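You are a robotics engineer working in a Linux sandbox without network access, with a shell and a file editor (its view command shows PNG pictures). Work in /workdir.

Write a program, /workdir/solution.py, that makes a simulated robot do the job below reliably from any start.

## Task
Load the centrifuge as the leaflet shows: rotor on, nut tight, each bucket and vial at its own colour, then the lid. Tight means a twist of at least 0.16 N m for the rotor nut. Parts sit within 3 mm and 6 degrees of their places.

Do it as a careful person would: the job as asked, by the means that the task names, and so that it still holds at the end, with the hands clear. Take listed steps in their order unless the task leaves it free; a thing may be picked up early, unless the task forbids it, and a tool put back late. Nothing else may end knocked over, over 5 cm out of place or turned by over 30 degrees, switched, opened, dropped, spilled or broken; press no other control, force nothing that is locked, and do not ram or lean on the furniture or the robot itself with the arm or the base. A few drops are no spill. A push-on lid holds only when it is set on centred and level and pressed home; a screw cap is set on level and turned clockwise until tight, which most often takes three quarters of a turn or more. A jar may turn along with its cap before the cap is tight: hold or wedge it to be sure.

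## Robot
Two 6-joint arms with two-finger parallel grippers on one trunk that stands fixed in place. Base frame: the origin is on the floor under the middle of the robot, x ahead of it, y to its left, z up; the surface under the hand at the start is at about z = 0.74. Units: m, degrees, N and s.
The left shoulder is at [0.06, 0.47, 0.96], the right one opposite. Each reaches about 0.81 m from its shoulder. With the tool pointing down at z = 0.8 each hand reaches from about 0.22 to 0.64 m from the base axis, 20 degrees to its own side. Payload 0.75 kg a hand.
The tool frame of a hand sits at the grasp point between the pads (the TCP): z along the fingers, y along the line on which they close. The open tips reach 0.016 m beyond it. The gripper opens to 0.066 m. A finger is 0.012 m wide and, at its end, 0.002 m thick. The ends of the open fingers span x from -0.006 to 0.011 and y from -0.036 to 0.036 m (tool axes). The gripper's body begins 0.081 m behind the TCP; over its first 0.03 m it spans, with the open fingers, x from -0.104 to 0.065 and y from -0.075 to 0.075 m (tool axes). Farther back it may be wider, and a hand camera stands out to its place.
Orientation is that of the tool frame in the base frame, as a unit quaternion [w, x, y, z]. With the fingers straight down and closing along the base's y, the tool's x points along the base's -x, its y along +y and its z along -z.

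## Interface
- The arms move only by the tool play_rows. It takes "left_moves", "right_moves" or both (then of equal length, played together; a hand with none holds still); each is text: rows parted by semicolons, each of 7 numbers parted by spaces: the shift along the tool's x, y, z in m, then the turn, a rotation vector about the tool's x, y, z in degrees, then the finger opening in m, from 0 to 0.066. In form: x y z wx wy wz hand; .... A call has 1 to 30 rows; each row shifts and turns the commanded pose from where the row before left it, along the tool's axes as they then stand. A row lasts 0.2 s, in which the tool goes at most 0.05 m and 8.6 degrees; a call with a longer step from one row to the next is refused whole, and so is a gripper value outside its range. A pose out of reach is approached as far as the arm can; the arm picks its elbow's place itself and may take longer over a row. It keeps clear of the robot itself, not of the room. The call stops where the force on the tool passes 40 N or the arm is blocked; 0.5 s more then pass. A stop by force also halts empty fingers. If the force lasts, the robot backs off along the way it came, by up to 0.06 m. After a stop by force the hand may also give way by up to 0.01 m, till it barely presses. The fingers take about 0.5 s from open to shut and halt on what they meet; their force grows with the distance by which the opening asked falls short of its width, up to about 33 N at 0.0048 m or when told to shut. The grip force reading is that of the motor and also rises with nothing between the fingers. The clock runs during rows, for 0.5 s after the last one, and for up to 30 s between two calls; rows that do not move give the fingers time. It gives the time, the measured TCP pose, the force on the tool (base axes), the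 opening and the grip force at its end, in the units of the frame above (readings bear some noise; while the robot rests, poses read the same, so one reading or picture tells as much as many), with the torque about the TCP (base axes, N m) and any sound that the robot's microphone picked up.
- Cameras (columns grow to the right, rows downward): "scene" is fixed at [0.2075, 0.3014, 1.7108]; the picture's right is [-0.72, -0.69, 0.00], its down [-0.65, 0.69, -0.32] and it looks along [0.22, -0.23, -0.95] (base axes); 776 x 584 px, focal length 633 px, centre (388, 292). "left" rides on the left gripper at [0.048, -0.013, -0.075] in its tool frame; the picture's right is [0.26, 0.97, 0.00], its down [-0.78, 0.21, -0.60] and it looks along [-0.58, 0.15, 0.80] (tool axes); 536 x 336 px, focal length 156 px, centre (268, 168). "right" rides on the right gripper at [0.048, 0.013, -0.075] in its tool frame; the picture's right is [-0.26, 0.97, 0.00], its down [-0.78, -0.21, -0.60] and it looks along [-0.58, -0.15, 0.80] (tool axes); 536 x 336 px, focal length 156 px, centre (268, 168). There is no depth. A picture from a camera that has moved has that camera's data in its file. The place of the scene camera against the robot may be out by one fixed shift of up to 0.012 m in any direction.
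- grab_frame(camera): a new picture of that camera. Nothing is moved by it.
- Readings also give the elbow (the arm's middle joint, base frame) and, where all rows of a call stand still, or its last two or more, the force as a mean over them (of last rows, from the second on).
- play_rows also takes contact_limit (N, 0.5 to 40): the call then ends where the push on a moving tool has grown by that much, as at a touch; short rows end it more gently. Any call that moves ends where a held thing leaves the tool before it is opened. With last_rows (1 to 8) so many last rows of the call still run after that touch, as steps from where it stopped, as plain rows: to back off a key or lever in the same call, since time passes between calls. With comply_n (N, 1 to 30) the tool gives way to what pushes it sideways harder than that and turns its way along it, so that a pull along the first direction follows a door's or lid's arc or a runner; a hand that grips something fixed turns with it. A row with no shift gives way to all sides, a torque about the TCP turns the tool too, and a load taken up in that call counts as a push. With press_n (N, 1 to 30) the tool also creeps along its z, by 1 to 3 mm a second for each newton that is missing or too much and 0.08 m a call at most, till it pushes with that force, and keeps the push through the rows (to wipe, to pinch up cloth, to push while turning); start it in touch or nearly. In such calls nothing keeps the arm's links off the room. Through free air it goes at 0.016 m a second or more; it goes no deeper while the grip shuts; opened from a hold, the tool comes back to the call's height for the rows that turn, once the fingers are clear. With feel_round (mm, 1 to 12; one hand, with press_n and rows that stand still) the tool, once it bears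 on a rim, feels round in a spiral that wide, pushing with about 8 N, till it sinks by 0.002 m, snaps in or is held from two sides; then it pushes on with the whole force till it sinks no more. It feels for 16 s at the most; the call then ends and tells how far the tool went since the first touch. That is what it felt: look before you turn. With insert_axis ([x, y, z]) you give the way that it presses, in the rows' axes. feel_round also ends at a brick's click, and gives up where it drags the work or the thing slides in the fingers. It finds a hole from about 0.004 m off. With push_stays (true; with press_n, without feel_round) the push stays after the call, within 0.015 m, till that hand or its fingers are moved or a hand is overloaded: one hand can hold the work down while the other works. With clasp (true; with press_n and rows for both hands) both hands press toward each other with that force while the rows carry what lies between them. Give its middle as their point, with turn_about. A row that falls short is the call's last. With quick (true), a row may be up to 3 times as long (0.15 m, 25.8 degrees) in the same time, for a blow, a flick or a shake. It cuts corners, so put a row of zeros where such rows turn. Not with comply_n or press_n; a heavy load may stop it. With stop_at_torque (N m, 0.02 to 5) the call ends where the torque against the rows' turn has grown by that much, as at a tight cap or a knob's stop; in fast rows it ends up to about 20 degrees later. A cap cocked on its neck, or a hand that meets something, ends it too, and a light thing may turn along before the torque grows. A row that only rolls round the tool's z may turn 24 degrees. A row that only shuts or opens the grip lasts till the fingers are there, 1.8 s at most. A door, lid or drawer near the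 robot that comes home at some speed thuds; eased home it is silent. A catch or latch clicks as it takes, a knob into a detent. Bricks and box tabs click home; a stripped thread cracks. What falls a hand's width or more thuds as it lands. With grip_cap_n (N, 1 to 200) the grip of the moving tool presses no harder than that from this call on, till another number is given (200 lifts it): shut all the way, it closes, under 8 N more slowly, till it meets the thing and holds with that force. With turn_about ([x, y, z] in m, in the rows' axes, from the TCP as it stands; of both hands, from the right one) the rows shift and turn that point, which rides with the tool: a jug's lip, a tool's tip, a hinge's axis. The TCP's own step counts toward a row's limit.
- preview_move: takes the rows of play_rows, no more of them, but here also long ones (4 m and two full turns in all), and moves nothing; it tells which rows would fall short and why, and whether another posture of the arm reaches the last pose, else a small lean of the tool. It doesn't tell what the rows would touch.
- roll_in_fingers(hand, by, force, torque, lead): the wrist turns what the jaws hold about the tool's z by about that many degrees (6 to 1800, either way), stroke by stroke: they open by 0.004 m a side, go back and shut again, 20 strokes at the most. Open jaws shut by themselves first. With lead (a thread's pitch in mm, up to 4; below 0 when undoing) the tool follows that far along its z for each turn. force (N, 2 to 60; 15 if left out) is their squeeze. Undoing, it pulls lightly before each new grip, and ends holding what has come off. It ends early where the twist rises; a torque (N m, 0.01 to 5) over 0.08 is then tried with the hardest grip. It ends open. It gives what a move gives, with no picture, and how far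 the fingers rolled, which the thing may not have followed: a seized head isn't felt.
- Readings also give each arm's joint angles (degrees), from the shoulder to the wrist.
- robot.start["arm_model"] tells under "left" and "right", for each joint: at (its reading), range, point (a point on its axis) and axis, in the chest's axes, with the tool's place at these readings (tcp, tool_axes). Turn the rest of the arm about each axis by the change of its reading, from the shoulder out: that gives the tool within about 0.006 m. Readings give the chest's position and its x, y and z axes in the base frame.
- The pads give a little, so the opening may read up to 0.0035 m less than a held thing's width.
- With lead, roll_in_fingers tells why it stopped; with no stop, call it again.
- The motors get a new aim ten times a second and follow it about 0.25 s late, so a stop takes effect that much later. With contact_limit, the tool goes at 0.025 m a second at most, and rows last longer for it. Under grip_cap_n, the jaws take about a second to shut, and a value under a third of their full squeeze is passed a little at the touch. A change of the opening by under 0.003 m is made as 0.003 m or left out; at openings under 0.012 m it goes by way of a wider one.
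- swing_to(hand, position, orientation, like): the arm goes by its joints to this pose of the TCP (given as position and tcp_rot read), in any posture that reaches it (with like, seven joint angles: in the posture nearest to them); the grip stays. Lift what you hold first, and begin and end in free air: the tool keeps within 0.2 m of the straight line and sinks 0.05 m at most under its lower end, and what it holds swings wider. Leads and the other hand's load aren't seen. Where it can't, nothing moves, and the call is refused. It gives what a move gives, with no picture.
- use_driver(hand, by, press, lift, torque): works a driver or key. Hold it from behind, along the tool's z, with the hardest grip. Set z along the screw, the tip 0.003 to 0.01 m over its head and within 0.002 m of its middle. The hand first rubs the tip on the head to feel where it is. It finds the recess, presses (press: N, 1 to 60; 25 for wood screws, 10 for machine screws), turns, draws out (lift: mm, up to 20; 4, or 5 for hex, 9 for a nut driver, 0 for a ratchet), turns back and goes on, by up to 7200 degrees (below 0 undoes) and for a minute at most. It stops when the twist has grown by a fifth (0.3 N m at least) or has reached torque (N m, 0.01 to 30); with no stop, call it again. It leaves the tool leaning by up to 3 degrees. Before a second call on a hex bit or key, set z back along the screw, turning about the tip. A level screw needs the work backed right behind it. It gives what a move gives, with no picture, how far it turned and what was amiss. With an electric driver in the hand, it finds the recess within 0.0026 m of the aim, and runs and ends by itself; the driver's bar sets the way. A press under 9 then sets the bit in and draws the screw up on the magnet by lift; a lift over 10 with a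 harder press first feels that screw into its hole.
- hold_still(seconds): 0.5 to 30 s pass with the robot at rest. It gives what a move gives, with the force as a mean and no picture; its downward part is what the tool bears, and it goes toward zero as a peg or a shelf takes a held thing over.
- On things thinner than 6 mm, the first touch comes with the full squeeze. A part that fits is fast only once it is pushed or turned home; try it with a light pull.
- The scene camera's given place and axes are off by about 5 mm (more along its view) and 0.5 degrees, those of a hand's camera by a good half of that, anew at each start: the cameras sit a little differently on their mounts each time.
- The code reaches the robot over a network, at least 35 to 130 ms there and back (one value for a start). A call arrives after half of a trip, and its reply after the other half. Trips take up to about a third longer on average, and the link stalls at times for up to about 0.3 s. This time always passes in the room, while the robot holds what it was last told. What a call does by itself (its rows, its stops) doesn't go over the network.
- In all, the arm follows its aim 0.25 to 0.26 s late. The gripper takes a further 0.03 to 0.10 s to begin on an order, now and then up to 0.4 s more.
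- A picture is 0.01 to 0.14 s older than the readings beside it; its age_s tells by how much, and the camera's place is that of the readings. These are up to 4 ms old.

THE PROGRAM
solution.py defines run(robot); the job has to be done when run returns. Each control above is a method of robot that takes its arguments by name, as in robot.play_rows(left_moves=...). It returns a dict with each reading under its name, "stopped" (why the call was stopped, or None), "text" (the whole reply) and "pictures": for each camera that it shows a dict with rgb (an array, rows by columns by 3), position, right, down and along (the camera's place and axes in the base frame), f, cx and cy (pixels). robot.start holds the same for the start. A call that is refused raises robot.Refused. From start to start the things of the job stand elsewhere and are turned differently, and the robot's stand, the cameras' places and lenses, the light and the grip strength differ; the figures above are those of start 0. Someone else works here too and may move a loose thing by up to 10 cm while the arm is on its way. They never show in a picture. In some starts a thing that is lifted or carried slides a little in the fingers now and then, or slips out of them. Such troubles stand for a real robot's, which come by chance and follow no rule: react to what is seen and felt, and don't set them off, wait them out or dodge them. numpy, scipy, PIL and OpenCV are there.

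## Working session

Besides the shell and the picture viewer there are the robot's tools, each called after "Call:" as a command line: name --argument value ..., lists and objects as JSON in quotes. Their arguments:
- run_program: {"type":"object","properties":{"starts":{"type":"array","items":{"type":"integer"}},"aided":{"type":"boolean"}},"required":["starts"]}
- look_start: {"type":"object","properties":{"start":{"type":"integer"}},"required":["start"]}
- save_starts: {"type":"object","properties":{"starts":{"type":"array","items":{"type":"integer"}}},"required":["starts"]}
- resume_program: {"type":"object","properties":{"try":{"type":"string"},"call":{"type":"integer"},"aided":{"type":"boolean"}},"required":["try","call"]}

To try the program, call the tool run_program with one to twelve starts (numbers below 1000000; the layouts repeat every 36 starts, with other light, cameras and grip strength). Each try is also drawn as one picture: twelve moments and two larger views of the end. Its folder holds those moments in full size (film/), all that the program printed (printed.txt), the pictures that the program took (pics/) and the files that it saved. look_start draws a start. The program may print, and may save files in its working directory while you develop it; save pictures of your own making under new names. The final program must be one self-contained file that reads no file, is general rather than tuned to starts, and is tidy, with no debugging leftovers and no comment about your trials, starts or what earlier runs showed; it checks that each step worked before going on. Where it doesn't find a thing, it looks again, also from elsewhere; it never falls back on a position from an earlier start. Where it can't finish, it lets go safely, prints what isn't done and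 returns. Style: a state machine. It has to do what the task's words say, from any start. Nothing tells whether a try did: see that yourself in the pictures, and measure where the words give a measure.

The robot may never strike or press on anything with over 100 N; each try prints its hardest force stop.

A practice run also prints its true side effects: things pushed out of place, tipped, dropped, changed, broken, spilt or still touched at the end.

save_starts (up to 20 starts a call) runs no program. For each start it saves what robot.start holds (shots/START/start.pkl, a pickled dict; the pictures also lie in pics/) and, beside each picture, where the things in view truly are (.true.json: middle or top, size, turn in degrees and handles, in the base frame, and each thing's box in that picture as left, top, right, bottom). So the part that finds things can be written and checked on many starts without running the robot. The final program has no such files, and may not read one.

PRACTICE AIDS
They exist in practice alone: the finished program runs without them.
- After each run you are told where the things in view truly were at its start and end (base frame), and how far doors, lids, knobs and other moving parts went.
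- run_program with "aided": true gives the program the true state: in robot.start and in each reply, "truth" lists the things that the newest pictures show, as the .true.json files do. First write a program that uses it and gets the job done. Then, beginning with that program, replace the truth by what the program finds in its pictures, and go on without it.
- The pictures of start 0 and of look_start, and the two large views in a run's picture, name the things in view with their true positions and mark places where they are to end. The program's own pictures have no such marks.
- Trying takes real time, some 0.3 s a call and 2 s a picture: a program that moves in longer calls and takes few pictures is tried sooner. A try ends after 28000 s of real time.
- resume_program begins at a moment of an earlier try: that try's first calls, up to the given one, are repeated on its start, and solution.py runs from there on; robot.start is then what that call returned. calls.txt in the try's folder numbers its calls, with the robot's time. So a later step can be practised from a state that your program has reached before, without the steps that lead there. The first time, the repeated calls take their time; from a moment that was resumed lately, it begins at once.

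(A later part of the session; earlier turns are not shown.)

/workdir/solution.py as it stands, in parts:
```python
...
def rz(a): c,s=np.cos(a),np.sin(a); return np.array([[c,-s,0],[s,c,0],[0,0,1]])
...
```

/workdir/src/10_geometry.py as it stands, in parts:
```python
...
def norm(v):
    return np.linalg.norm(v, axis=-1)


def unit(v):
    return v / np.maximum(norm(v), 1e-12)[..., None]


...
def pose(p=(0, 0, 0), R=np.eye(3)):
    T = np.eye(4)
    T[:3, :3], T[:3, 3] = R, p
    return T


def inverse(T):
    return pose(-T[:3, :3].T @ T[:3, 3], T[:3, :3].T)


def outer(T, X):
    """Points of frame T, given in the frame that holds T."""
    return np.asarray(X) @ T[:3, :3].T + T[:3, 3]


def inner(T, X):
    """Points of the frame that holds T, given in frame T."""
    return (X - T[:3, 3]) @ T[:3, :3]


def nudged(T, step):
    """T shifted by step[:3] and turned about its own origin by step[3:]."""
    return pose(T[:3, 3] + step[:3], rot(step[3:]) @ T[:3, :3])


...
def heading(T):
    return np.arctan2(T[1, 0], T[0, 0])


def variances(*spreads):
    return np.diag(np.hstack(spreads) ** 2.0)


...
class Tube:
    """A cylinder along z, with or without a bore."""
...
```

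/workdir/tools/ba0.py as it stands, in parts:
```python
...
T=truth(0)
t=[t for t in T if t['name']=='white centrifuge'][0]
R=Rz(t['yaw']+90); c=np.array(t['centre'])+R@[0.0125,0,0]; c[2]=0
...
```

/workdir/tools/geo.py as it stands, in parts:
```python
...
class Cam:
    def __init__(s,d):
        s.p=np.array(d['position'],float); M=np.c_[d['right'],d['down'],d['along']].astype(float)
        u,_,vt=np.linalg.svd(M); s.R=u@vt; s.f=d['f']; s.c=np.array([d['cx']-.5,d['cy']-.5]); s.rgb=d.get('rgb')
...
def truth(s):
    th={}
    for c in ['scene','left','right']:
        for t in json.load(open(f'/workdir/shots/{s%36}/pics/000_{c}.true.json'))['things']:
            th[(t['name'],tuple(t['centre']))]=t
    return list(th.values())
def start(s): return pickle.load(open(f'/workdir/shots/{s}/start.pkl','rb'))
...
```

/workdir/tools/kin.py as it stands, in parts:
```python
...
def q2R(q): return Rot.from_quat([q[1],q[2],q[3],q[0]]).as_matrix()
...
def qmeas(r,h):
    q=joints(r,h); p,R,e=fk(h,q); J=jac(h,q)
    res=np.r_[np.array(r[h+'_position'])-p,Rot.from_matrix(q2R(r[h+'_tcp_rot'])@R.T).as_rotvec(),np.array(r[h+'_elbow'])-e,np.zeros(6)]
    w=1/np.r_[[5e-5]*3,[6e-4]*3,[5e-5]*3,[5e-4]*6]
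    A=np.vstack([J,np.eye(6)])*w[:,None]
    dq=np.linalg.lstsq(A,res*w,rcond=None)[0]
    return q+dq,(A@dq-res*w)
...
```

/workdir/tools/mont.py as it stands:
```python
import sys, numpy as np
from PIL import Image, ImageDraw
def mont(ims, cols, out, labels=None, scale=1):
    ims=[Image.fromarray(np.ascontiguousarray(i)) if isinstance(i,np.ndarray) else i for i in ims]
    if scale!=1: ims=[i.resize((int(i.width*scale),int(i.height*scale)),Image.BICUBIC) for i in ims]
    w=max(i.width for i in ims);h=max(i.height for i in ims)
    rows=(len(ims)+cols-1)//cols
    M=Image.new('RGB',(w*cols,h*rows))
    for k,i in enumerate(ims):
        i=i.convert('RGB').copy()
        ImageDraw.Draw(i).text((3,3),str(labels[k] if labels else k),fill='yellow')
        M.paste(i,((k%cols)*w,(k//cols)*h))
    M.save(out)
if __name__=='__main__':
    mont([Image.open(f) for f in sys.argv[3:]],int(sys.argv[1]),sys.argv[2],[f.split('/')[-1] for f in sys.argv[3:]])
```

```bash
cd /workdir && cat > src/20_vision.py <<'E'


# ---------------------------------------------------------------- pictures and edges

LIGHT, DARK, GREEN, RED, BLUE, GOLD = range(6)
CHANNELS = np.float32([[1 / 3, 1 / 3, 1 / 3], [-1 / 3, -1 / 3, -1 / 3], [-1.3, 1, -.2],
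                       [1, -.7, -.3], [-.8, -.2, 1], [.7, .3, -1]])

# One row for each sample of an edge: its place, the step to the next sample along the
# edge, a direction to the side where its channel is higher, and that channel.
PLACE, ALONG, INSIDE, CHANNEL = slice(0, 3), slice(3, 6), slice(6, 9), 9


def edge_rows(X, along, inside, channel):
    return np.hstack([*np.broadcast_arrays(X, along, inside), np.full((len(X), 1), channel)])


def line(a, b, inside, channel, spacing=0.003):
    a, b = np.array(a, float), np.array(b, float)
    n = max(int(norm(b - a) / spacing), 2)
    return edge_rows(a + (np.arange(n)[:, None] + .5) / n * (b - a), (b - a) / n, inside, channel)


def circle(radius, z, channel, at=(0, 0), within=True):
    """A level circle whose channel is higher within it, or else round it."""
    n = int(np.clip(radius * 2 * np.pi / 0.0015, 16, 150))
    a = (np.arange(n) + .5) * 2 * np.pi / n
    out = np.c_[np.cos(a), np.sin(a), 0 * a]
    return edge_rows(radius * out + [*at, z], np.cross(EZ, out) * radius * 2 * np.pi / n,
                     -out if within else out, channel)


def rectangle(xs, ys, z, channel, spacing=0.003):
    corners = np.array([(xs[i], ys[j], z) for i, j in ((0, 0), (1, 0), (1, 1), (0, 1))])
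    return np.vstack([line(a, b, np.cross(EZ, unit(b - a)), channel, spacing)
                      for a, b in zip(corners, np.roll(corners, -1, 0))])


def outline(tube, eye, channel):
    """The silhouette of a cylinder as seen from eye."""
    rows = []
    for z, face_seen in ((tube.bottom, eye[2] < tube.bottom), (tube.top, eye[2] > tube.top)):
        ring = circle(tube.radius, z, channel)
        side_seen = ((eye - ring[:, PLACE]) * ring[:, INSIDE]).sum(1) < 0
        rows.append(ring[side_seen != face_seen])
    if norm(eye[:2]) > tube.radius:
        for side in (-1, 1):
            a = np.arctan2(eye[1], eye[0]) + side * np.arccos(tube.radius / norm(eye[:2]))
            x, y = tube.radius * np.cos(a), tube.radius * np.sin(a)
            rows.append(line((x, y, tube.bottom), (x, y, tube.top), EZ, channel, 0.0015))
    rows = np.vstack(rows)
    rows[:, INSIDE] = unit([0, 0, (tube.bottom + tube.top) / 2] - rows[:, PLACE])
    return rows


def placed(T, rows):
    R = T[:3, :3].T
    return np.c_[outer(T, rows[:, PLACE]), rows[:, ALONG] @ R, rows[:, INSIDE] @ R, rows[:, CHANNEL]]


def hidden(solids, eye, X, reach=1.0):
    out = np.zeros(len(X), bool)
    for solid in solids:
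        out |= solid.hides(eye, X, reach)
    return out


class Body:
    """Something with a pose, solids that block the view, and edges to look for."""
    solids = ()

    def __init__(self, T):
        self.T = T

    def hides(self, eye, X):
        return hidden(self.solids, inner(self.T, eye), inner(self.T, X))

    def distance(self, X):
        X = inner(self.T, X)
        return np.min([solid.distance(X) for solid in self.solids], 0)


class View:
    """A picture, with the pose T of its camera and the bodies that may block its view."""

    def __init__(self, picture):
        rgb = np.float32(picture["rgb"])
        u, _, v = np.linalg.svd(np.c_[picture["right"], picture["down"], picture["along"]])
        self.given = pose(picture["position"], u @ v)
        self.T, self.blockers = self.given, []
        self.f, self.centre = picture["f"], np.array([picture["cx"], picture["cy"]]) - .5
        self.size = np.array(rgb.shape[1::-1])
        self.rgb = cv2.GaussianBlur(rgb, (0, 0), .6) * np.float32(np.clip(160 / np.percentile(rgb, 90), .7, 1.8))
        self.layers = np.vstack([self.rgb @ weights for weights in CHANNELS])

    @property
    def eye(self):
        return self.T[:3, 3]

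    def project(self, X):
        Y = inner(self.T, X)
        return self.f * Y[..., :2] / np.maximum(Y[..., 2:], 1e-3) + self.centre

    def on_level(self, pixels, z):
        """Where the rays through pixels meet the level z."""
        flat = (pixels - self.centre) / self.f
        rays = np.concatenate([flat, np.ones_like(flat[..., :1])], -1) @ self.T[:3, :3].T
        return self.eye + rays * (z - self.eye[2]) / np.minimum(rays[..., 2:], -1e-3)

    def sees(self, X, but=None):
        u = self.project(X)
        ok = (inner(self.T, X)[:, 2] > 0.02) & (u > 3).all(1) & (u < self.size - 4).all(1)
        for body in self.blockers:
            if body is not but and ok.any():
                ok[ok] = ~body.hides(self.eye, X[ok])
        return ok

    def edges_of(self, body):
        """The body's edge samples that this view should show, some pixels apart."""
        rows = placed(body.T, body.edges(inner(body.T, self.eye)))
        rows = rows[self.sees(rows[:, PLACE], body)]
        length = norm(self.project(rows[:, PLACE] + rows[:, ALONG]) - self.project(rows[:, PLACE]))
        return rows[np.diff(np.cumsum(np.minimum(length / body.sample_pixels, 1)) // 1, prepend=0) > 0]

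    def normals(self, rows):
        """Pixels of edge samples, their normals there, and the pixels gained per metre of shift."""
        X = rows[:, PLACE]
        u = self.project(X)
        tangent = unit(self.project(X + .01 * rows[:, ALONG]) - u)
        n = tangent[:, ::-1] * [1, -1]
        n *= np.where(((self.project(X + 1e-4 * rows[:, INSIDE]) - u) * n).sum(1) < 0, -1, 1)[:, None]
        gain = np.c_[n * self.f, -(n * (u - self.centre)).sum(1)] / inner(self.T, X)[:, 2:]
        return u, n, gain @ self.T[:3, :3].T

    def rises(self, rows, u, n, reach):
        """Offsets along the normals, and how steeply each sample's channel rises there."""
        offsets = np.arange(-np.ceil(reach) - 1, np.ceil(reach) + 1.1, .5)
        values = 0
        for aside in (-1, 0, 1):
            at = (u + aside * n[:, ::-1] * [1, -1])[:, None] + offsets[:, None] * n[:, None]
            at = np.clip(at, 1, self.size - 2)
            at[..., 1] += rows[:, CHANNEL, None] * self.size[1]
            values = values + cv2.remap(self.layers, np.float32(at), None, cv2.INTER_CUBIC) / 3
        return offsets[1:-1], values[:, 2:] - values[:, :-2]


Fit = namedtuple("Fit", "step cov hits samples")


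def lever(gain, arm):
    return np.c_[gain, np.cross(arm, gain)]


def best_guess(J, offsets, rises, cov, faint):
    """The step, about as large as cov allows, that brings most samples onto rising edges."""
    peaks = np.float32(np.clip(rises / (3 * faint[:, None]), 0, 1) * (rises >= np.maximum(
        np.roll(rises, 1, 1), np.roll(rises, -1, 1))))
    root = np.linalg.cholesky(cov + 1e-14 * np.eye(len(cov)))
    A = J @ root
    random = np.random.default_rng(0)
    scatter, index = np.eye(len(cov)), np.arange(len(J))
    seeds = np.zeros((1, len(cov)))
    for turn in range(7):
        blur = max(np.sqrt(np.median((A @ scatter * A).sum(1))) / (5 if turn == 0 else 3), .7)
        reach = np.arange(-int(6 * blur), int(6 * blur) + 1)
        near = np.max([np.roll(peaks, k, 1) * np.exp(-k * k / (8 * blur ** 2)) for k in reach[::max(int(blur), 1)]], 0)
        near[:, [0, -1]] = 0
        count = 2500 if turn == 0 else 600
        tries = np.vstack([seeds, seeds[random.integers(len(seeds), size=count)]
                           + random.normal(size=(count, len(cov))) @ np.linalg.cholesky(scatter).T])
        bins = np.clip(np.rint((tries @ A.T - offsets[0]) * 2).astype(int), 0, len(offsets) - 1)
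        score = near[index, bins].sum(1) - (tries ** 2).sum(1) * (.2 + len(J) / 400)
        seeds = tries[np.argsort(-score)[:12]]
        scatter = np.linalg.inv(np.eye(len(cov)) + A.T @ A / len(J) / blur ** 2 * 1.5) * .6
    return root @ seeds[0]


def align(view, fixed=(), camera_cov=None, loose=None, loose_cov=None):
    """Move the camera and one loose body, as their covariances allow, till the edges match.

    The result's step and cov hold six numbers for the camera, then six for the body;
    hits and samples count the edge samples of the fixed bodies, then of the loose one.
    """
    prior = np.eye(12) * 1e-14
    if camera_cov is not None:
        prior[:6, :6] += camera_cov
    if loose:
        prior[6:, 6:] += loose_cov
    bodies = [*fixed, *([loose] if loose else [])]
    first = [view.T, loose.T if loose else None]
    weight, step, cov = np.linalg.inv(prior), np.zeros(12), prior
    hits = samples = (0, 0)
    for stage in ("search", "search", 3.0, 2.0, 1.5, 1.5):
        groups = [view.edges_of(body) for body in bodies]
        rows = np.vstack(groups)
        if len(rows) < 5:
            break
        sizes = [len(group) for group in groups]
        mine = np.repeat([body is loose for body in bodies], sizes)
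        faint = np.repeat([body.faint for body in bodies], sizes)
        u, n, gain = view.normals(rows)
        J = np.c_[-lever(gain, rows[:, PLACE] - view.eye), np.zeros((len(rows), 6))]
        if loose:
            J[mine, 6:] = lever(gain, rows[:, PLACE] - loose.T[:3, 3])[mine]
        if stage == "search":
            spread = np.sqrt(np.percentile((J @ cov * J).sum(1), 75))
            if spread > 1.0:
                some = slice(None, None, len(rows) // 350 + 1)
                offsets, rises = view.rises(rows[some], u[some], n[some], min(3 * spread + 2, 60))
                step = step + best_guess(J[some], offsets, rises, cov, faint[some])
            cov = np.linalg.inv(weight + J.T @ J / len(J) / max(spread / 2, 1) ** 2)
        else:
            offsets, rises = view.rises(rows, u, n, stage)
            k = np.argmax((rises * np.exp(-.5 * (offsets / stage) ** 2))[:, 1:-1], 1) + 1
            before, peak, after = (rises[np.arange(len(k)), k + d] for d in (-1, 0, 1))
            error = offsets[k] + np.clip(.25 * (before - after) / np.minimum(before - 2 * peak + after, -1e-6), -.5, .5)
            trust = np.clip(peak / faint - .7, 0, 1) * (peak > .9 * np.maximum(before, after))
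            change = np.zeros(12)
            for _ in range(6):
                w = trust / (1 + ((error - J @ change) / (stage / 3)) ** 2) ** 2 / .8 ** 2
                cov = np.linalg.inv(weight + J.T @ (J * w[:, None]))
                change = cov @ (J.T @ (w * error) - weight @ step)
            step = step + change
            good = (trust > .3) & (abs(error - J @ change) < .8)
            hits, samples = ((good & ~mine).sum(), (good & mine).sum()), ((~mine).sum(), mine.sum())
        view.T = nudged(first[0], step[:6])
        if loose:
            loose.T = nudged(first[1], step[6:])
    return Fit(step, cov, hits, samples)
E
cat > src/30_kit.py <<'E'


# ---------------------------------------------------------------- the kit

BOARD_ABOVE_FLOOR = 0.75
TABLE = -0.01
BOARD = Box((-.16, .16), (-.3, .3), (TABLE, 0))
SPINDLE = (.035, 0.0)
SEAT, STUD_TOP, LEDGE, RIM = .093, .128, .107, .1116
BUCKET_RACK = Box((-.1085, -.0122), (-.2431, -.1429), (0, .0187))
VIAL_RACK = Box((-.1264, -.048), (.1338, .2142), (0, .0267))
RACK_HOLES = {"bucket": (BUCKET_RACK, .0115, list(itertools.product((-.03, -.09), (-.16, -.225)))),
              "vial": (VIAL_RACK, .0087, list(itertools.product((-.0625, -.1125), (.148, .2))))}


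class Kit(Body):
    """The board with the centrifuge and the two racks."""
    faint, sample_pixels = 5.0, 4.0
    solids = (BOARD, BUCKET_RACK, VIAL_RACK, Box((-.09, .135), (-.1, .1), (0, .055)),
              Tube(.0915, .05, LEDGE, .0797, SPINDLE), Tube(.0942, LEDGE, RIM, .0875, SPINDLE),
              Tube(.0133, .05, SEAT, at=SPINDLE), Tube(.006, SEAT, STUD_TOP, at=SPINDLE))

    def __init__(self):
        super().__init__(pose())
        rows = [circle(.0942, RIM, DARK, SPINDLE), circle(.0875, LEDGE + .001, LIGHT, SPINDLE),
                circle(.0797, .0574, DARK, SPINDLE), circle(.0133, SEAT, LIGHT, SPINDLE)]
        for rack, radius, holes in RACK_HOLES.values():
            rows.append(rectangle(*np.c_[rack.low, rack.high][:2], rack.high[2], LIGHT))
            rows += [circle(radius, rack.high[2], DARK, at) for at in holes]
        self.rows = np.vstack(rows)
        self.border = rectangle(*np.c_[BOARD.low, BOARD.high][:2], 0, GREEN, .005)

    def edges(self, eye):
        border = self.border.copy()
        border[((eye - border[:, PLACE]) * border[:, INSIDE]).sum(1) < 0, 2] = TABLE
        rows = np.vstack([self.rows, border])
        return rows[~hidden(self.solids, eye, rows[:, PLACE] + .003 * unit(eye - rows[:, PLACE]))]


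def find_kit(view, kit):
    """The pose of the robot's base in the kit's frame, from the scene camera, or None."""
    cell, cells = .005, 320
    r, g, b = np.moveaxis(view.rgb, 2, 0)
    green = np.float32((g > 1.14 * r + 2) & (g > .98 * b) & (b > .72 * g) & (g > 30))
    steps = (np.arange(cells) - (cells - 1) / 2) * cell
    grid = np.stack([*np.meshgrid(steps, steps), np.zeros((cells, cells))], -1)
    width, length = np.rint((BOARD.high - BOARD.low)[:2] / cell).astype(int)
    view.T, best = view.given, (0, None)
    for angle in np.arange(-30, 31, 1.5) * DEG:
        frame = pose((.5, 0, BOARD_ABOVE_FLOOR), rz(angle))
        flat = cv2.remap(green, np.float32(view.project(outer(frame, grid))), None, cv2.INTER_LINEAR)
        within, around = (cv2.boxFilter(flat, -1, (width + k, length + k), normalize=False) for k in (0, 6))
        score = 2 * within - around
        at = np.unravel_index(np.argmax(score), score.shape)
        if score[at] > best[0]:
            best = score[at], frame @ pose(grid[at] - [cell / 2, cell / 2, 0])
    if best[0] < .15 * width * length:
        return None
    view.T = inverse(best[1]) @ view.given
    spread = lever(np.eye(3), view.eye) * [.01, .01, .012, .012, .012, .02]
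    cov = np.vstack([spread, np.c_[np.zeros((3, 3)), np.diag([.012, .012, .02])]])
    fit = align(view, [kit], cov @ cov.T)
    if fit.hits[0] < .35 * fit.samples[0]:
        return None
    board = view.given @ inverse(view.T)
    return inverse(pose((*board[:2, 3], BOARD_ABOVE_FLOOR), rz(heading(board))))
E
cat > build.py <<'E'
"""build.py [extra.py] : joins src/*.py into solution.py (with an experiment appended if given) and lib.py"""
import glob,sys,re
src=''.join(open(f).read() for f in sorted(glob.glob('/workdir/src/*.py')))
open('/workdir/tools/lib.py','w').write(src)
if len(sys.argv)>1 and sys.argv[1]=='lib': sys.exit()
for f in sys.argv[1:]: src+='\n\n'+open(f).read()
open('/workdir/solution.py','w').write(src)
E
python build.py lib; cat > tools/dv.py <<'E'
import sys,pickle,json,time
sys.path.insert(0,'/workdir/tools')
from lib import *
import lib
from mont import mont
from geo import truth,start
np.set_printoptions(precision=2,suppress=True,linewidth=200)
def kit_true(s):
    b=[t for t in truth(s) if 'white centri' in t['name']][0]; R=rz((b['yaw']+90)*DEG)
    return pose(np.r_[b['centre'][:2],.75]-R@[.0225,0,0],R)
def overlay(v,bodies,k=1,box=None,gamma=.8,pts=None):
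    im=cv2.resize((255*np.clip(v.rgb/255,0,1)**gamma).astype(np.uint8),None,fx=k,fy=k,interpolation=cv2.INTER_CUBIC)
    P=[v.project(v.edges_of(b)[:,:3]) for b in bodies]+([pts] if pts is not None else [])
    for i,U in enumerate(P):
        for u in (U+.5)*k-.5:
            if abs(u).max()<1e4: cv2.circle(im,(int(u[0]*16),int(u[1]*16)),8 if k<3 else 14,[(255,255,0),(0,255,255),(255,0,255)][min(i,2)],-1,cv2.LINE_AA,4)
    if box is not None:
        x0,y0,x1,y1=[int(b) for b in box]; out=np.zeros(((y1-y0)*k,(x1-x0)*k,3),np.uint8); c=im[max(0,y0*k):max(0,y1*k),max(0,x0*k):max(0,x1*k)]
        out[max(0,-y0*k):max(0,-y0*k)+c.shape[0],max(0,-x0*k):max(0,-x0*k)+c.shape[1]]=c; im=out
    return im
E
cat > /tmp/v.py <<'E'
import sys; sys.path.insert(0,'tools')
from dv import *
kit=Kit(); ims=[]
for s in range(36):
    v=View(start(s)['pictures']['scene']); t=time.time(); B=find_kit(v,kit)
    if B is None: print(s,'none'); continue
    f=align(v,[kit],variances([.001]*3,[.001]*3))
    e=gap(kit_true(s),inverse(B)); print(s,e[:2]*1000,round(e[5]/DEG,1),f.hits[0],f.samples[0],'%.2f'%(time.time()-t),end=' | ' if s%3<2 else '\n')
    if s in(1,6,8,10): ims.append(overlay(v,[kit]))
mont(ims,2,'view/a.png')
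E
python /tmp/v.py
```

```text
0 [3.54 3.85] 0.2 542 650 0.19 | 1 none
2 [4.23 4.45] -0.3 615 749 0.18
3 [7.19 4.46] -0.0 586 704 0.17 | 4 [  0.63 -14.67] -0.4 673 762 0.19 | 5 [-9.47 10.04] 0.4 542 602 0.19
6 [ 1.75 -6.59] -0.2 391 465 0.18 | 7 [-2.07 -0.33] -0.2 484 655 0.19 | 8 [-2.31 -4.27] 0.5 599 740 0.20
9 [ 3.45 -6.43] -0.5 681 794 0.19 | 10 [3.32 1.27] -0.3 619 719 0.19 | 11 [ 1.52 -4.86] -0.5 440 594 0.20
12 [5.97 1.81] -0.6 473 687 0.19 | 13 [2.79 8.86] -0.6 538 674 0.19 | 14 [-14.95   0.55] 0.2 537 655 0.18
15 [ 3.16 -1.07] -0.6 593 740 0.19 | 16 [-1.82  4.72] -0.1 665 751 0.18 | 17 [6.35 7.59] 0.7 517 617 0.18
18 [ 9.28 14.34] -0.3 606 692 0.21 | 19 [-3.36  1.67] -0.4 554 645 0.18 | 20 [-14.18  -2.77] 0.6 557 695 0.17
21 [-15.07  -4.4 ] 0.0 647 708 0.18 | 22 [-16.49   3.09] -0.1 427 597 0.19 | 23 [3.25 2.7 ] -0.1 544 598 0.20
24 [ 3.02 -0.49] 0.2 512 664 0.18 | 25 [-12.38  -1.75] -0.4 575 710 0.17 | 26 [-3.72  0.05] 0.1 543 657 0.18
27 [6.51 2.8 ] -0.5 469 588 0.18 | 28 [9.89 8.  ] 0.8 526 644 0.19 | 29 [-7.69 -1.14] -0.2 585 706 0.18
30 [2.58 4.8 ] 0.0 565 619 0.19 | 31 [-6.85 -0.44] -1.0 519 723 0.20 | 32 [-6.22 13.41] 0.3 612 696 0.19
33 [-8.23 -5.53] -0.3 634 742 0.19 | 34 [-0.4   2.79] -0.2 478 591 0.18 | 35 [ 5.29 -8.49] 0.2 506 618 0.19
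```

View /workdir/view/a.png

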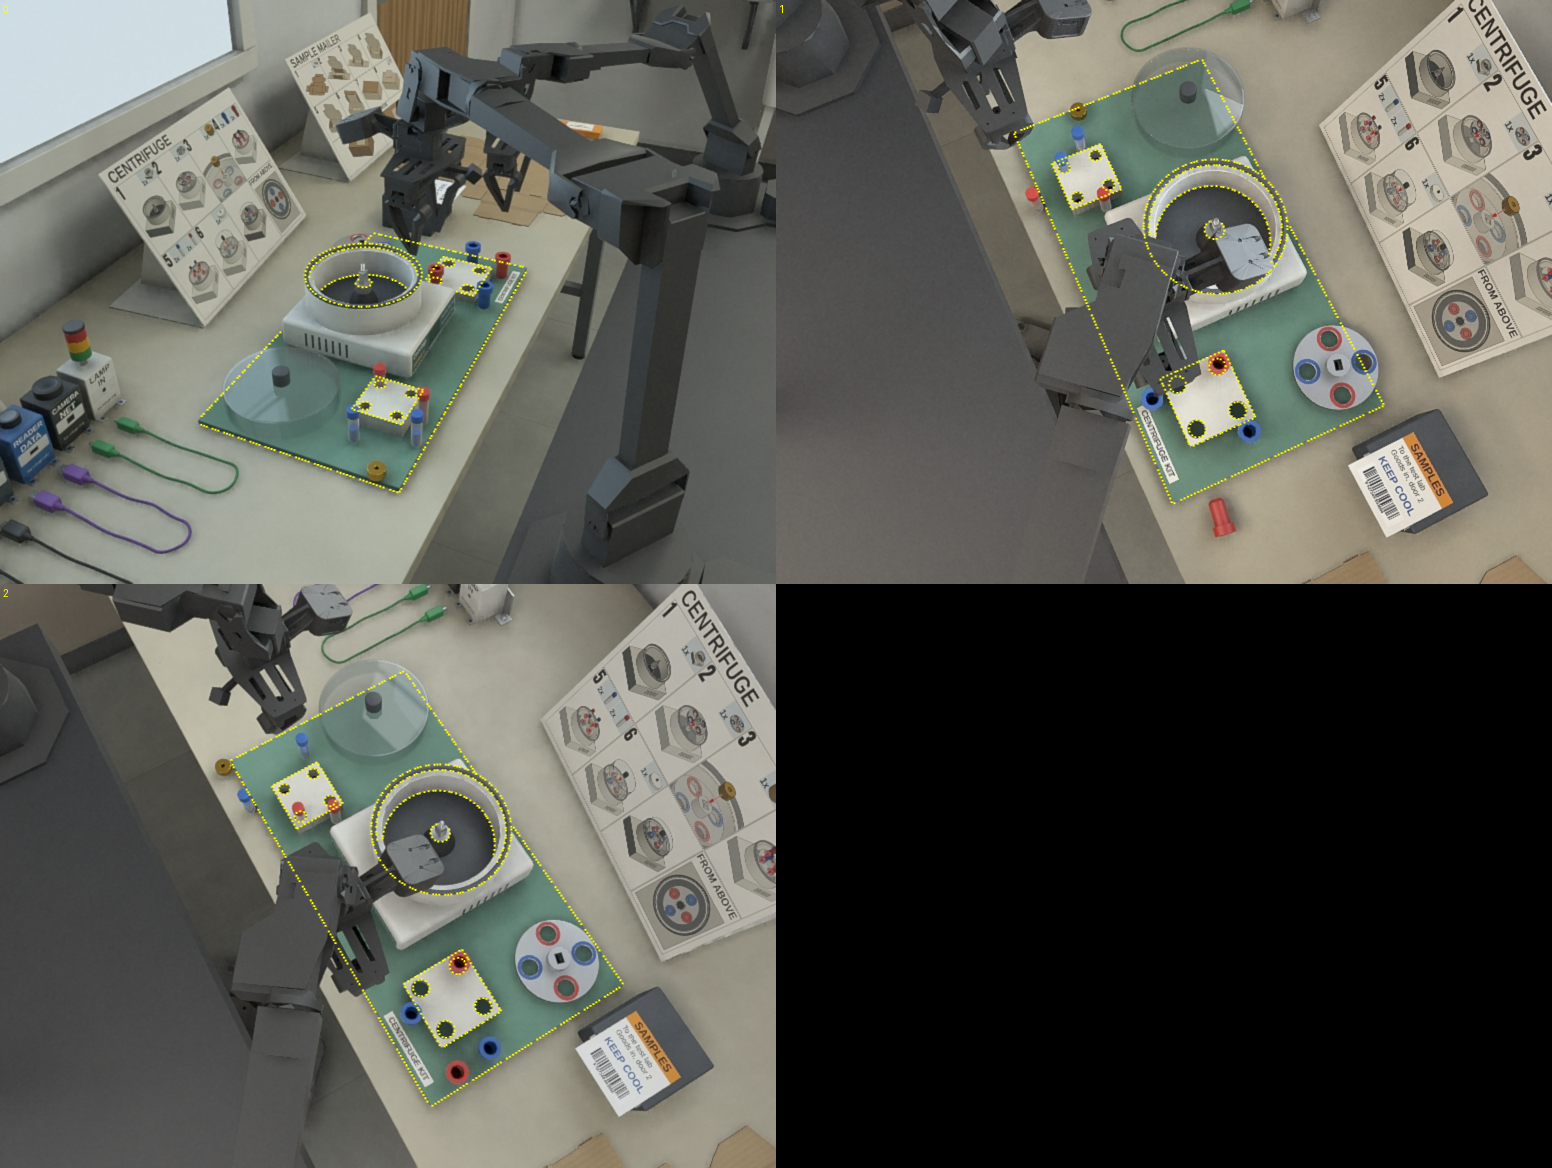

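```bash
cd /workdir && cat > /tmp/v.py <<'E'
import sys; sys.path.insert(0,'tools')
from dv import *
from kin import q2R
np.set_printoptions(precision=2,suppress=True,linewidth=200)
A=np.array([.004,.0005,.0203]);B=np.array([-.0046,.0005,.0203]);C=np.array([-.0205,.0065,-.04]);S=np.array([.0146,.0245,-.03])
class F(Body):
    faint,sample_pixels=4.,2.
    def edges(s,eye):
        out=[]
        for sg in(-1,1):
            m=lambda p:(p+[0,s.o/2,0])*[1,sg,1]
            mid=m(np.array([0,.003,0]))
            A2=A+[0,.001,0]
            for a,b in((A,B),(B,B+(C-B)*.75),(A2,A2+(S-A2)*.55)):
                out.append(line(m(a),m(b),unit(mid-(m(a)+m(b))/2),DARK,.001))
        return np.vstack(out)
def mount(h):
    s=-1 if h=='left' else 1
    return pose((.048,s*.013,-.075),rz(-s*np.radians(-14.845)*-1)@np.eye(3))
R0={'left':np.c_[(.2562,.9666,0),(-.7758,.2055,-.5965),(-.5765,.1531,.8026)]}
R0['right']=np.c_[(-.2562,.9666,0),(-.7758,-.2055,-.5965),(-.5765,-.1531,.8026)]
res=[];ims=[]
for it in range(3):
  res=[];Js=[]
  for s in range(36):
    st=start(s)
    for h in R0:
        v=View(st['pictures'][h]); T=pose(st[h+'_position'],q2R(st[h+'_tcp_rot'])); G=inverse(T)@v.given
        N=pose((.048,-.013 if h=='left' else .013,-.075),R0[h]); v.T=G
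        f=F(pose()); f.o=.066
        ft=align(v,[f],variances([.004]*3,[.005]*3))
        res.append(np.r_[gap(N,G),gap(N,v.T),ft.hits[0]/ft.samples[0]/1000,v.f/1000])
        if it==2 and s in(1,7,16): ims.append(overlay(v,[f],2,(120,90,400,280)))
        if it==2 and s<4: print(s,h,res[-1]*1000)
  res=np.array(res)*1000; d=np.median(res[:,6:9]-res[:,:3],0)/1000; d[1]=0
  for P in(A,B,C,S): P-=d
  print(d*1000)
print('mean',res.mean(0));print('sd',res.std(0)); print('sd diff',(res[:,6:12]-res[:,:6]).std(0), res[:,12].min())
print(np.array([A,B,C,S])*1000)
mont(ims,3,'view/a.png')
E
python /tmp/v.py
```

```text
[-1.15  0.   -3.69]
[ 0.5   0.   -0.77]
0 left [ -0.54  -0.7    1.25  -0.75  -0.08  -0.62   0.89  -2.68   3.12  -1.91  -2.23  -0.62   0.66 156.1 ]
0 right [  0.5   -0.75   0.4    0.36   0.76  -0.19   0.49   2.7   -6.39   1.79  -1.63  -2.66   0.58 156.1 ]
1 left [  0.97   1.39   0.94   0.    -0.94  -0.27  -2.2    0.05   2.17  -0.47  -3.66   0.39   0.55 156.1 ]
1 right [ -0.36   0.25   0.59  -0.34   0.31  -1.65   2.83   1.34  -5.43   1.12  -1.48  -2.94   0.59 156.1 ]
2 left [  0.34   1.1    1.04   0.67  -0.75  -0.47  -3.46   0.29   4.96  -0.59  -2.54   2.9    0.49 156.1 ]
2 right [ -0.43   0.18   0.21   0.61  -0.36   1.79   2.54   2.67   1.06   0.81  -2.58   2.31   0.6  156.1 ]
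3 left [  0.09   0.85   1.14   0.91  -1.14   0.25  -1.71  -0.28  -2.8    0.59  -3.48  -1.51   0.61 156.1 ]
3 right [ -0.06   0.1    0.66   0.51  -1.35   0.17   2.14  -0.86   1.23   0.3   -3.03   1.56   0.53 156.1 ]
[-0.03  0.   -0.58]
mean [  0.31   0.07   0.72  -0.23   0.     0.15   0.36   0.2   -0.05  -0.12  -1.85  -0.05   0.58 156.1 ]
sd [0.68 0.61 0.47 1.21 1.25 1.12 2.51 1.78 3.1  1.5  1.37 1.64 0.06 0.  ]
sd diff [2.67 1.88 3.15 0.92 0.62 1.71] 0.432
[[  4.68   0.5   25.34]
 [ -3.92   0.5   25.34]
 [-19.82   6.5  -34.96]
 [ 15.28  24.5  -24.96]]
```

View /workdir/view/a.png

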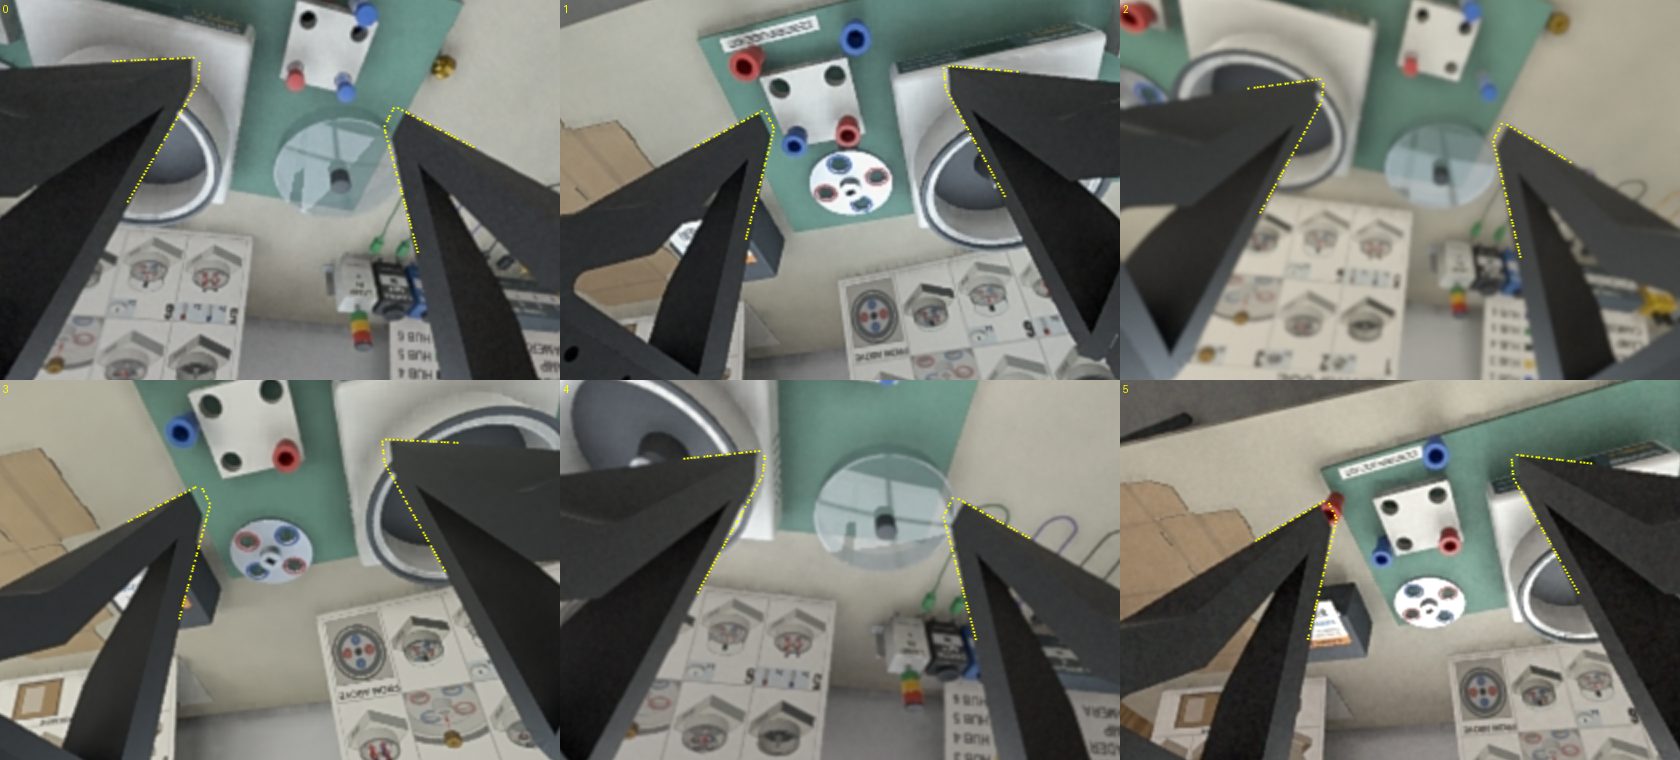

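```bash
cd /workdir && cat > tools/ba_finger.py <<'E'
import sys; sys.path.insert(0,'tools')
from dv import *
from kin import q2R
# params: A x,z ; B x,z ; tip y ; C x,y (z=-.04); S x,y (z=-.03); tip thickness
P=np.array([.005,.019,-.0036,.019,.0005,-.021,.0065,.0156,.0245,.001])
def rows(P,o):
    A=np.array([P[0],P[4],P[1]]);B=np.array([P[2],P[4],P[3]]);C=np.array([P[5],P[6],-.04]);S=np.array([P[7],P[8],-.03]); out=[]
    for sg in(-1,1):
        m=lambda p:(p+[0,o/2,0])*[1,sg,1]
        mid=m(np.array([0,.003,0])); A2=A+[0,P[9],0]
        for a,b,n in((A,B,8),(B,B+(C-B)*.9,40),(A2,A2+(S-A2)*.55,30)):
            a,b=m(a),m(b); t=(np.arange(n)[:,None]+.5)/n
            out.append(edge_rows(a+t*(b-a),(b-a)/n,unit(mid-(a+b)/2),DARK))
    return np.vstack(out)
R0={'left':np.c_[(.2562,.9666,0),(-.7758,.2055,-.5965),(-.5765,.1531,.8026)]}
R0['right']=np.c_[(-.2562,.9666,0),(-.7758,-.2055,-.5965),(-.5765,-.1531,.8026)]
N={h:pose((.048,-.013 if h=='left' else .013,-.075),R0[h]) for h in R0}
cams=[]
for s in range(36):
    st=start(s)
    for h in R0: cams.append(dict(h=h,x=np.zeros(6),views=[(View(st['pictures'][h]),.066)]))
L=[l for l in pickle.load(open('runs/006_start11/log.pkl','rb')) if 'pics' in l and 'left' in l['pics']][:3]
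cams[22]['views']=[(View(l['pics']['left']),l['r']['left_opening']) for l in L]
class F(Body):
    faint,sample_pixels=4.,1.
    def edges(s,eye): return rows(P,.066)
W=1/np.array([.003]*3+[.003]*3)**2
for it,rng in enumerate([5,4,3,3,2,2,1.5,1.5]):
    H=np.eye(10)/.005**2*.1; g=np.zeros(10); keep=[];errs=[]
    for c in cams:
        if it in(0,3):
            v=c['views'][0][0]; v.T=N[c['h']]; align(v,[F(pose())],np.diag(1/W)); c['x']=gap(N[c['h']],v.T)
        Jc=[];Jp=[];E=[];w=[]
        for v,o in c['views']:
            v.T=nudged(N[c['h']],c['x']); r=rows(P,o); u,n,gain=v.normals(r); off,ri=v.rises(r,u,n,rng)
            k=np.argmax((ri*np.exp(-.5*(off/rng)**2))[:,1:-1],1)+1; a,b,d=(ri[np.arange(len(k)),k+j] for j in(-1,0,1))
            e=off[k]+np.clip(.25*(a-d)/np.minimum(a-2*b+d,-1e-6),-.5,.5)
            ww=(b>8)/(1+(e/(rng/2.5))**2)**2*(10 if len(c['views'])>1 else 1)
            Jc.append(-lever(gain,r[:,:3]-v.eye)); Jp.append(np.array([((rows(P+1e-5*q,o)-r)[:,:3]*gain).sum(1)/1e-5 for q in np.eye(10)]).T); E.append(e); w.append(ww); errs.append(e[b>8])
        Jc,Jp,E,w=np.vstack(Jc),np.vstack(Jp),np.hstack(E),np.hstack(w)
        Ci=np.linalg.inv(Jc.T@(Jc*w[:,None])+np.diag(W)); gc=Jc.T@(w*E)-W*c['x']; X=Jc.T@(Jp*w[:,None])
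        H+=Jp.T@(Jp*w[:,None])-X.T@Ci@X; g+=Jp.T@(w*E)-X.T@Ci@gc; keep.append((Ci,gc,X))
    d=np.linalg.solve(H,g); P+=d
    for c,(Ci,gc,X) in zip(cams,keep): c['x']=c['x']+Ci@(gc-X@d)
    print(P*1000,np.median(abs(np.hstack(errs))).round(2))
X=np.array([c['x'] for c in cams])*1000; print(X.mean(0),X.std(0),abs(X).max(0))
ims=[]
for i in(2,3,14,15,32,33):
    v=cams[i]['views'][0][0]; ims.append(overlay(v,[F(pose())],2,(120,90,400,280)))
mont(ims,3,'view/a.png')
E
python tools/ba_finger.py
```

```text
[  7.39  16.26  -1.59  16.08   0.05 -21.21   5.34  16.99  22.05   2.04] 0.5
[  7.63  15.16  -1.8   15.1    0.03 -21.48   5.35  17.02  21.45   2.51] 0.18
[  7.68  15.01  -1.84  14.97   0.04 -21.5    5.37  17.05  21.24   2.52] 0.1
[  7.43  15.56  -2.08  15.52   0.03 -22.     5.44  16.91  21.64   2.72] 0.09
[  7.44  15.56  -2.08  15.5    0.03 -21.99   5.44  16.92  21.57   2.69] 0.09
[  7.44  15.56  -2.08  15.49   0.03 -21.98   5.44  16.93  21.55   2.68] 0.09
[  7.44  15.55  -2.08  15.49   0.03 -21.98   5.45  16.93  21.54   2.68] 0.09
[  7.44  15.56  -2.08  15.49   0.03 -21.99   5.45  16.92  21.56   2.67] 0.09
[ 0.    0.21 -0.    0.01  0.   -0.03] [2.47 1.77 3.11 1.21 0.5  1.52] [6.57 5.45 7.44 5.53 1.25 4.29]
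```

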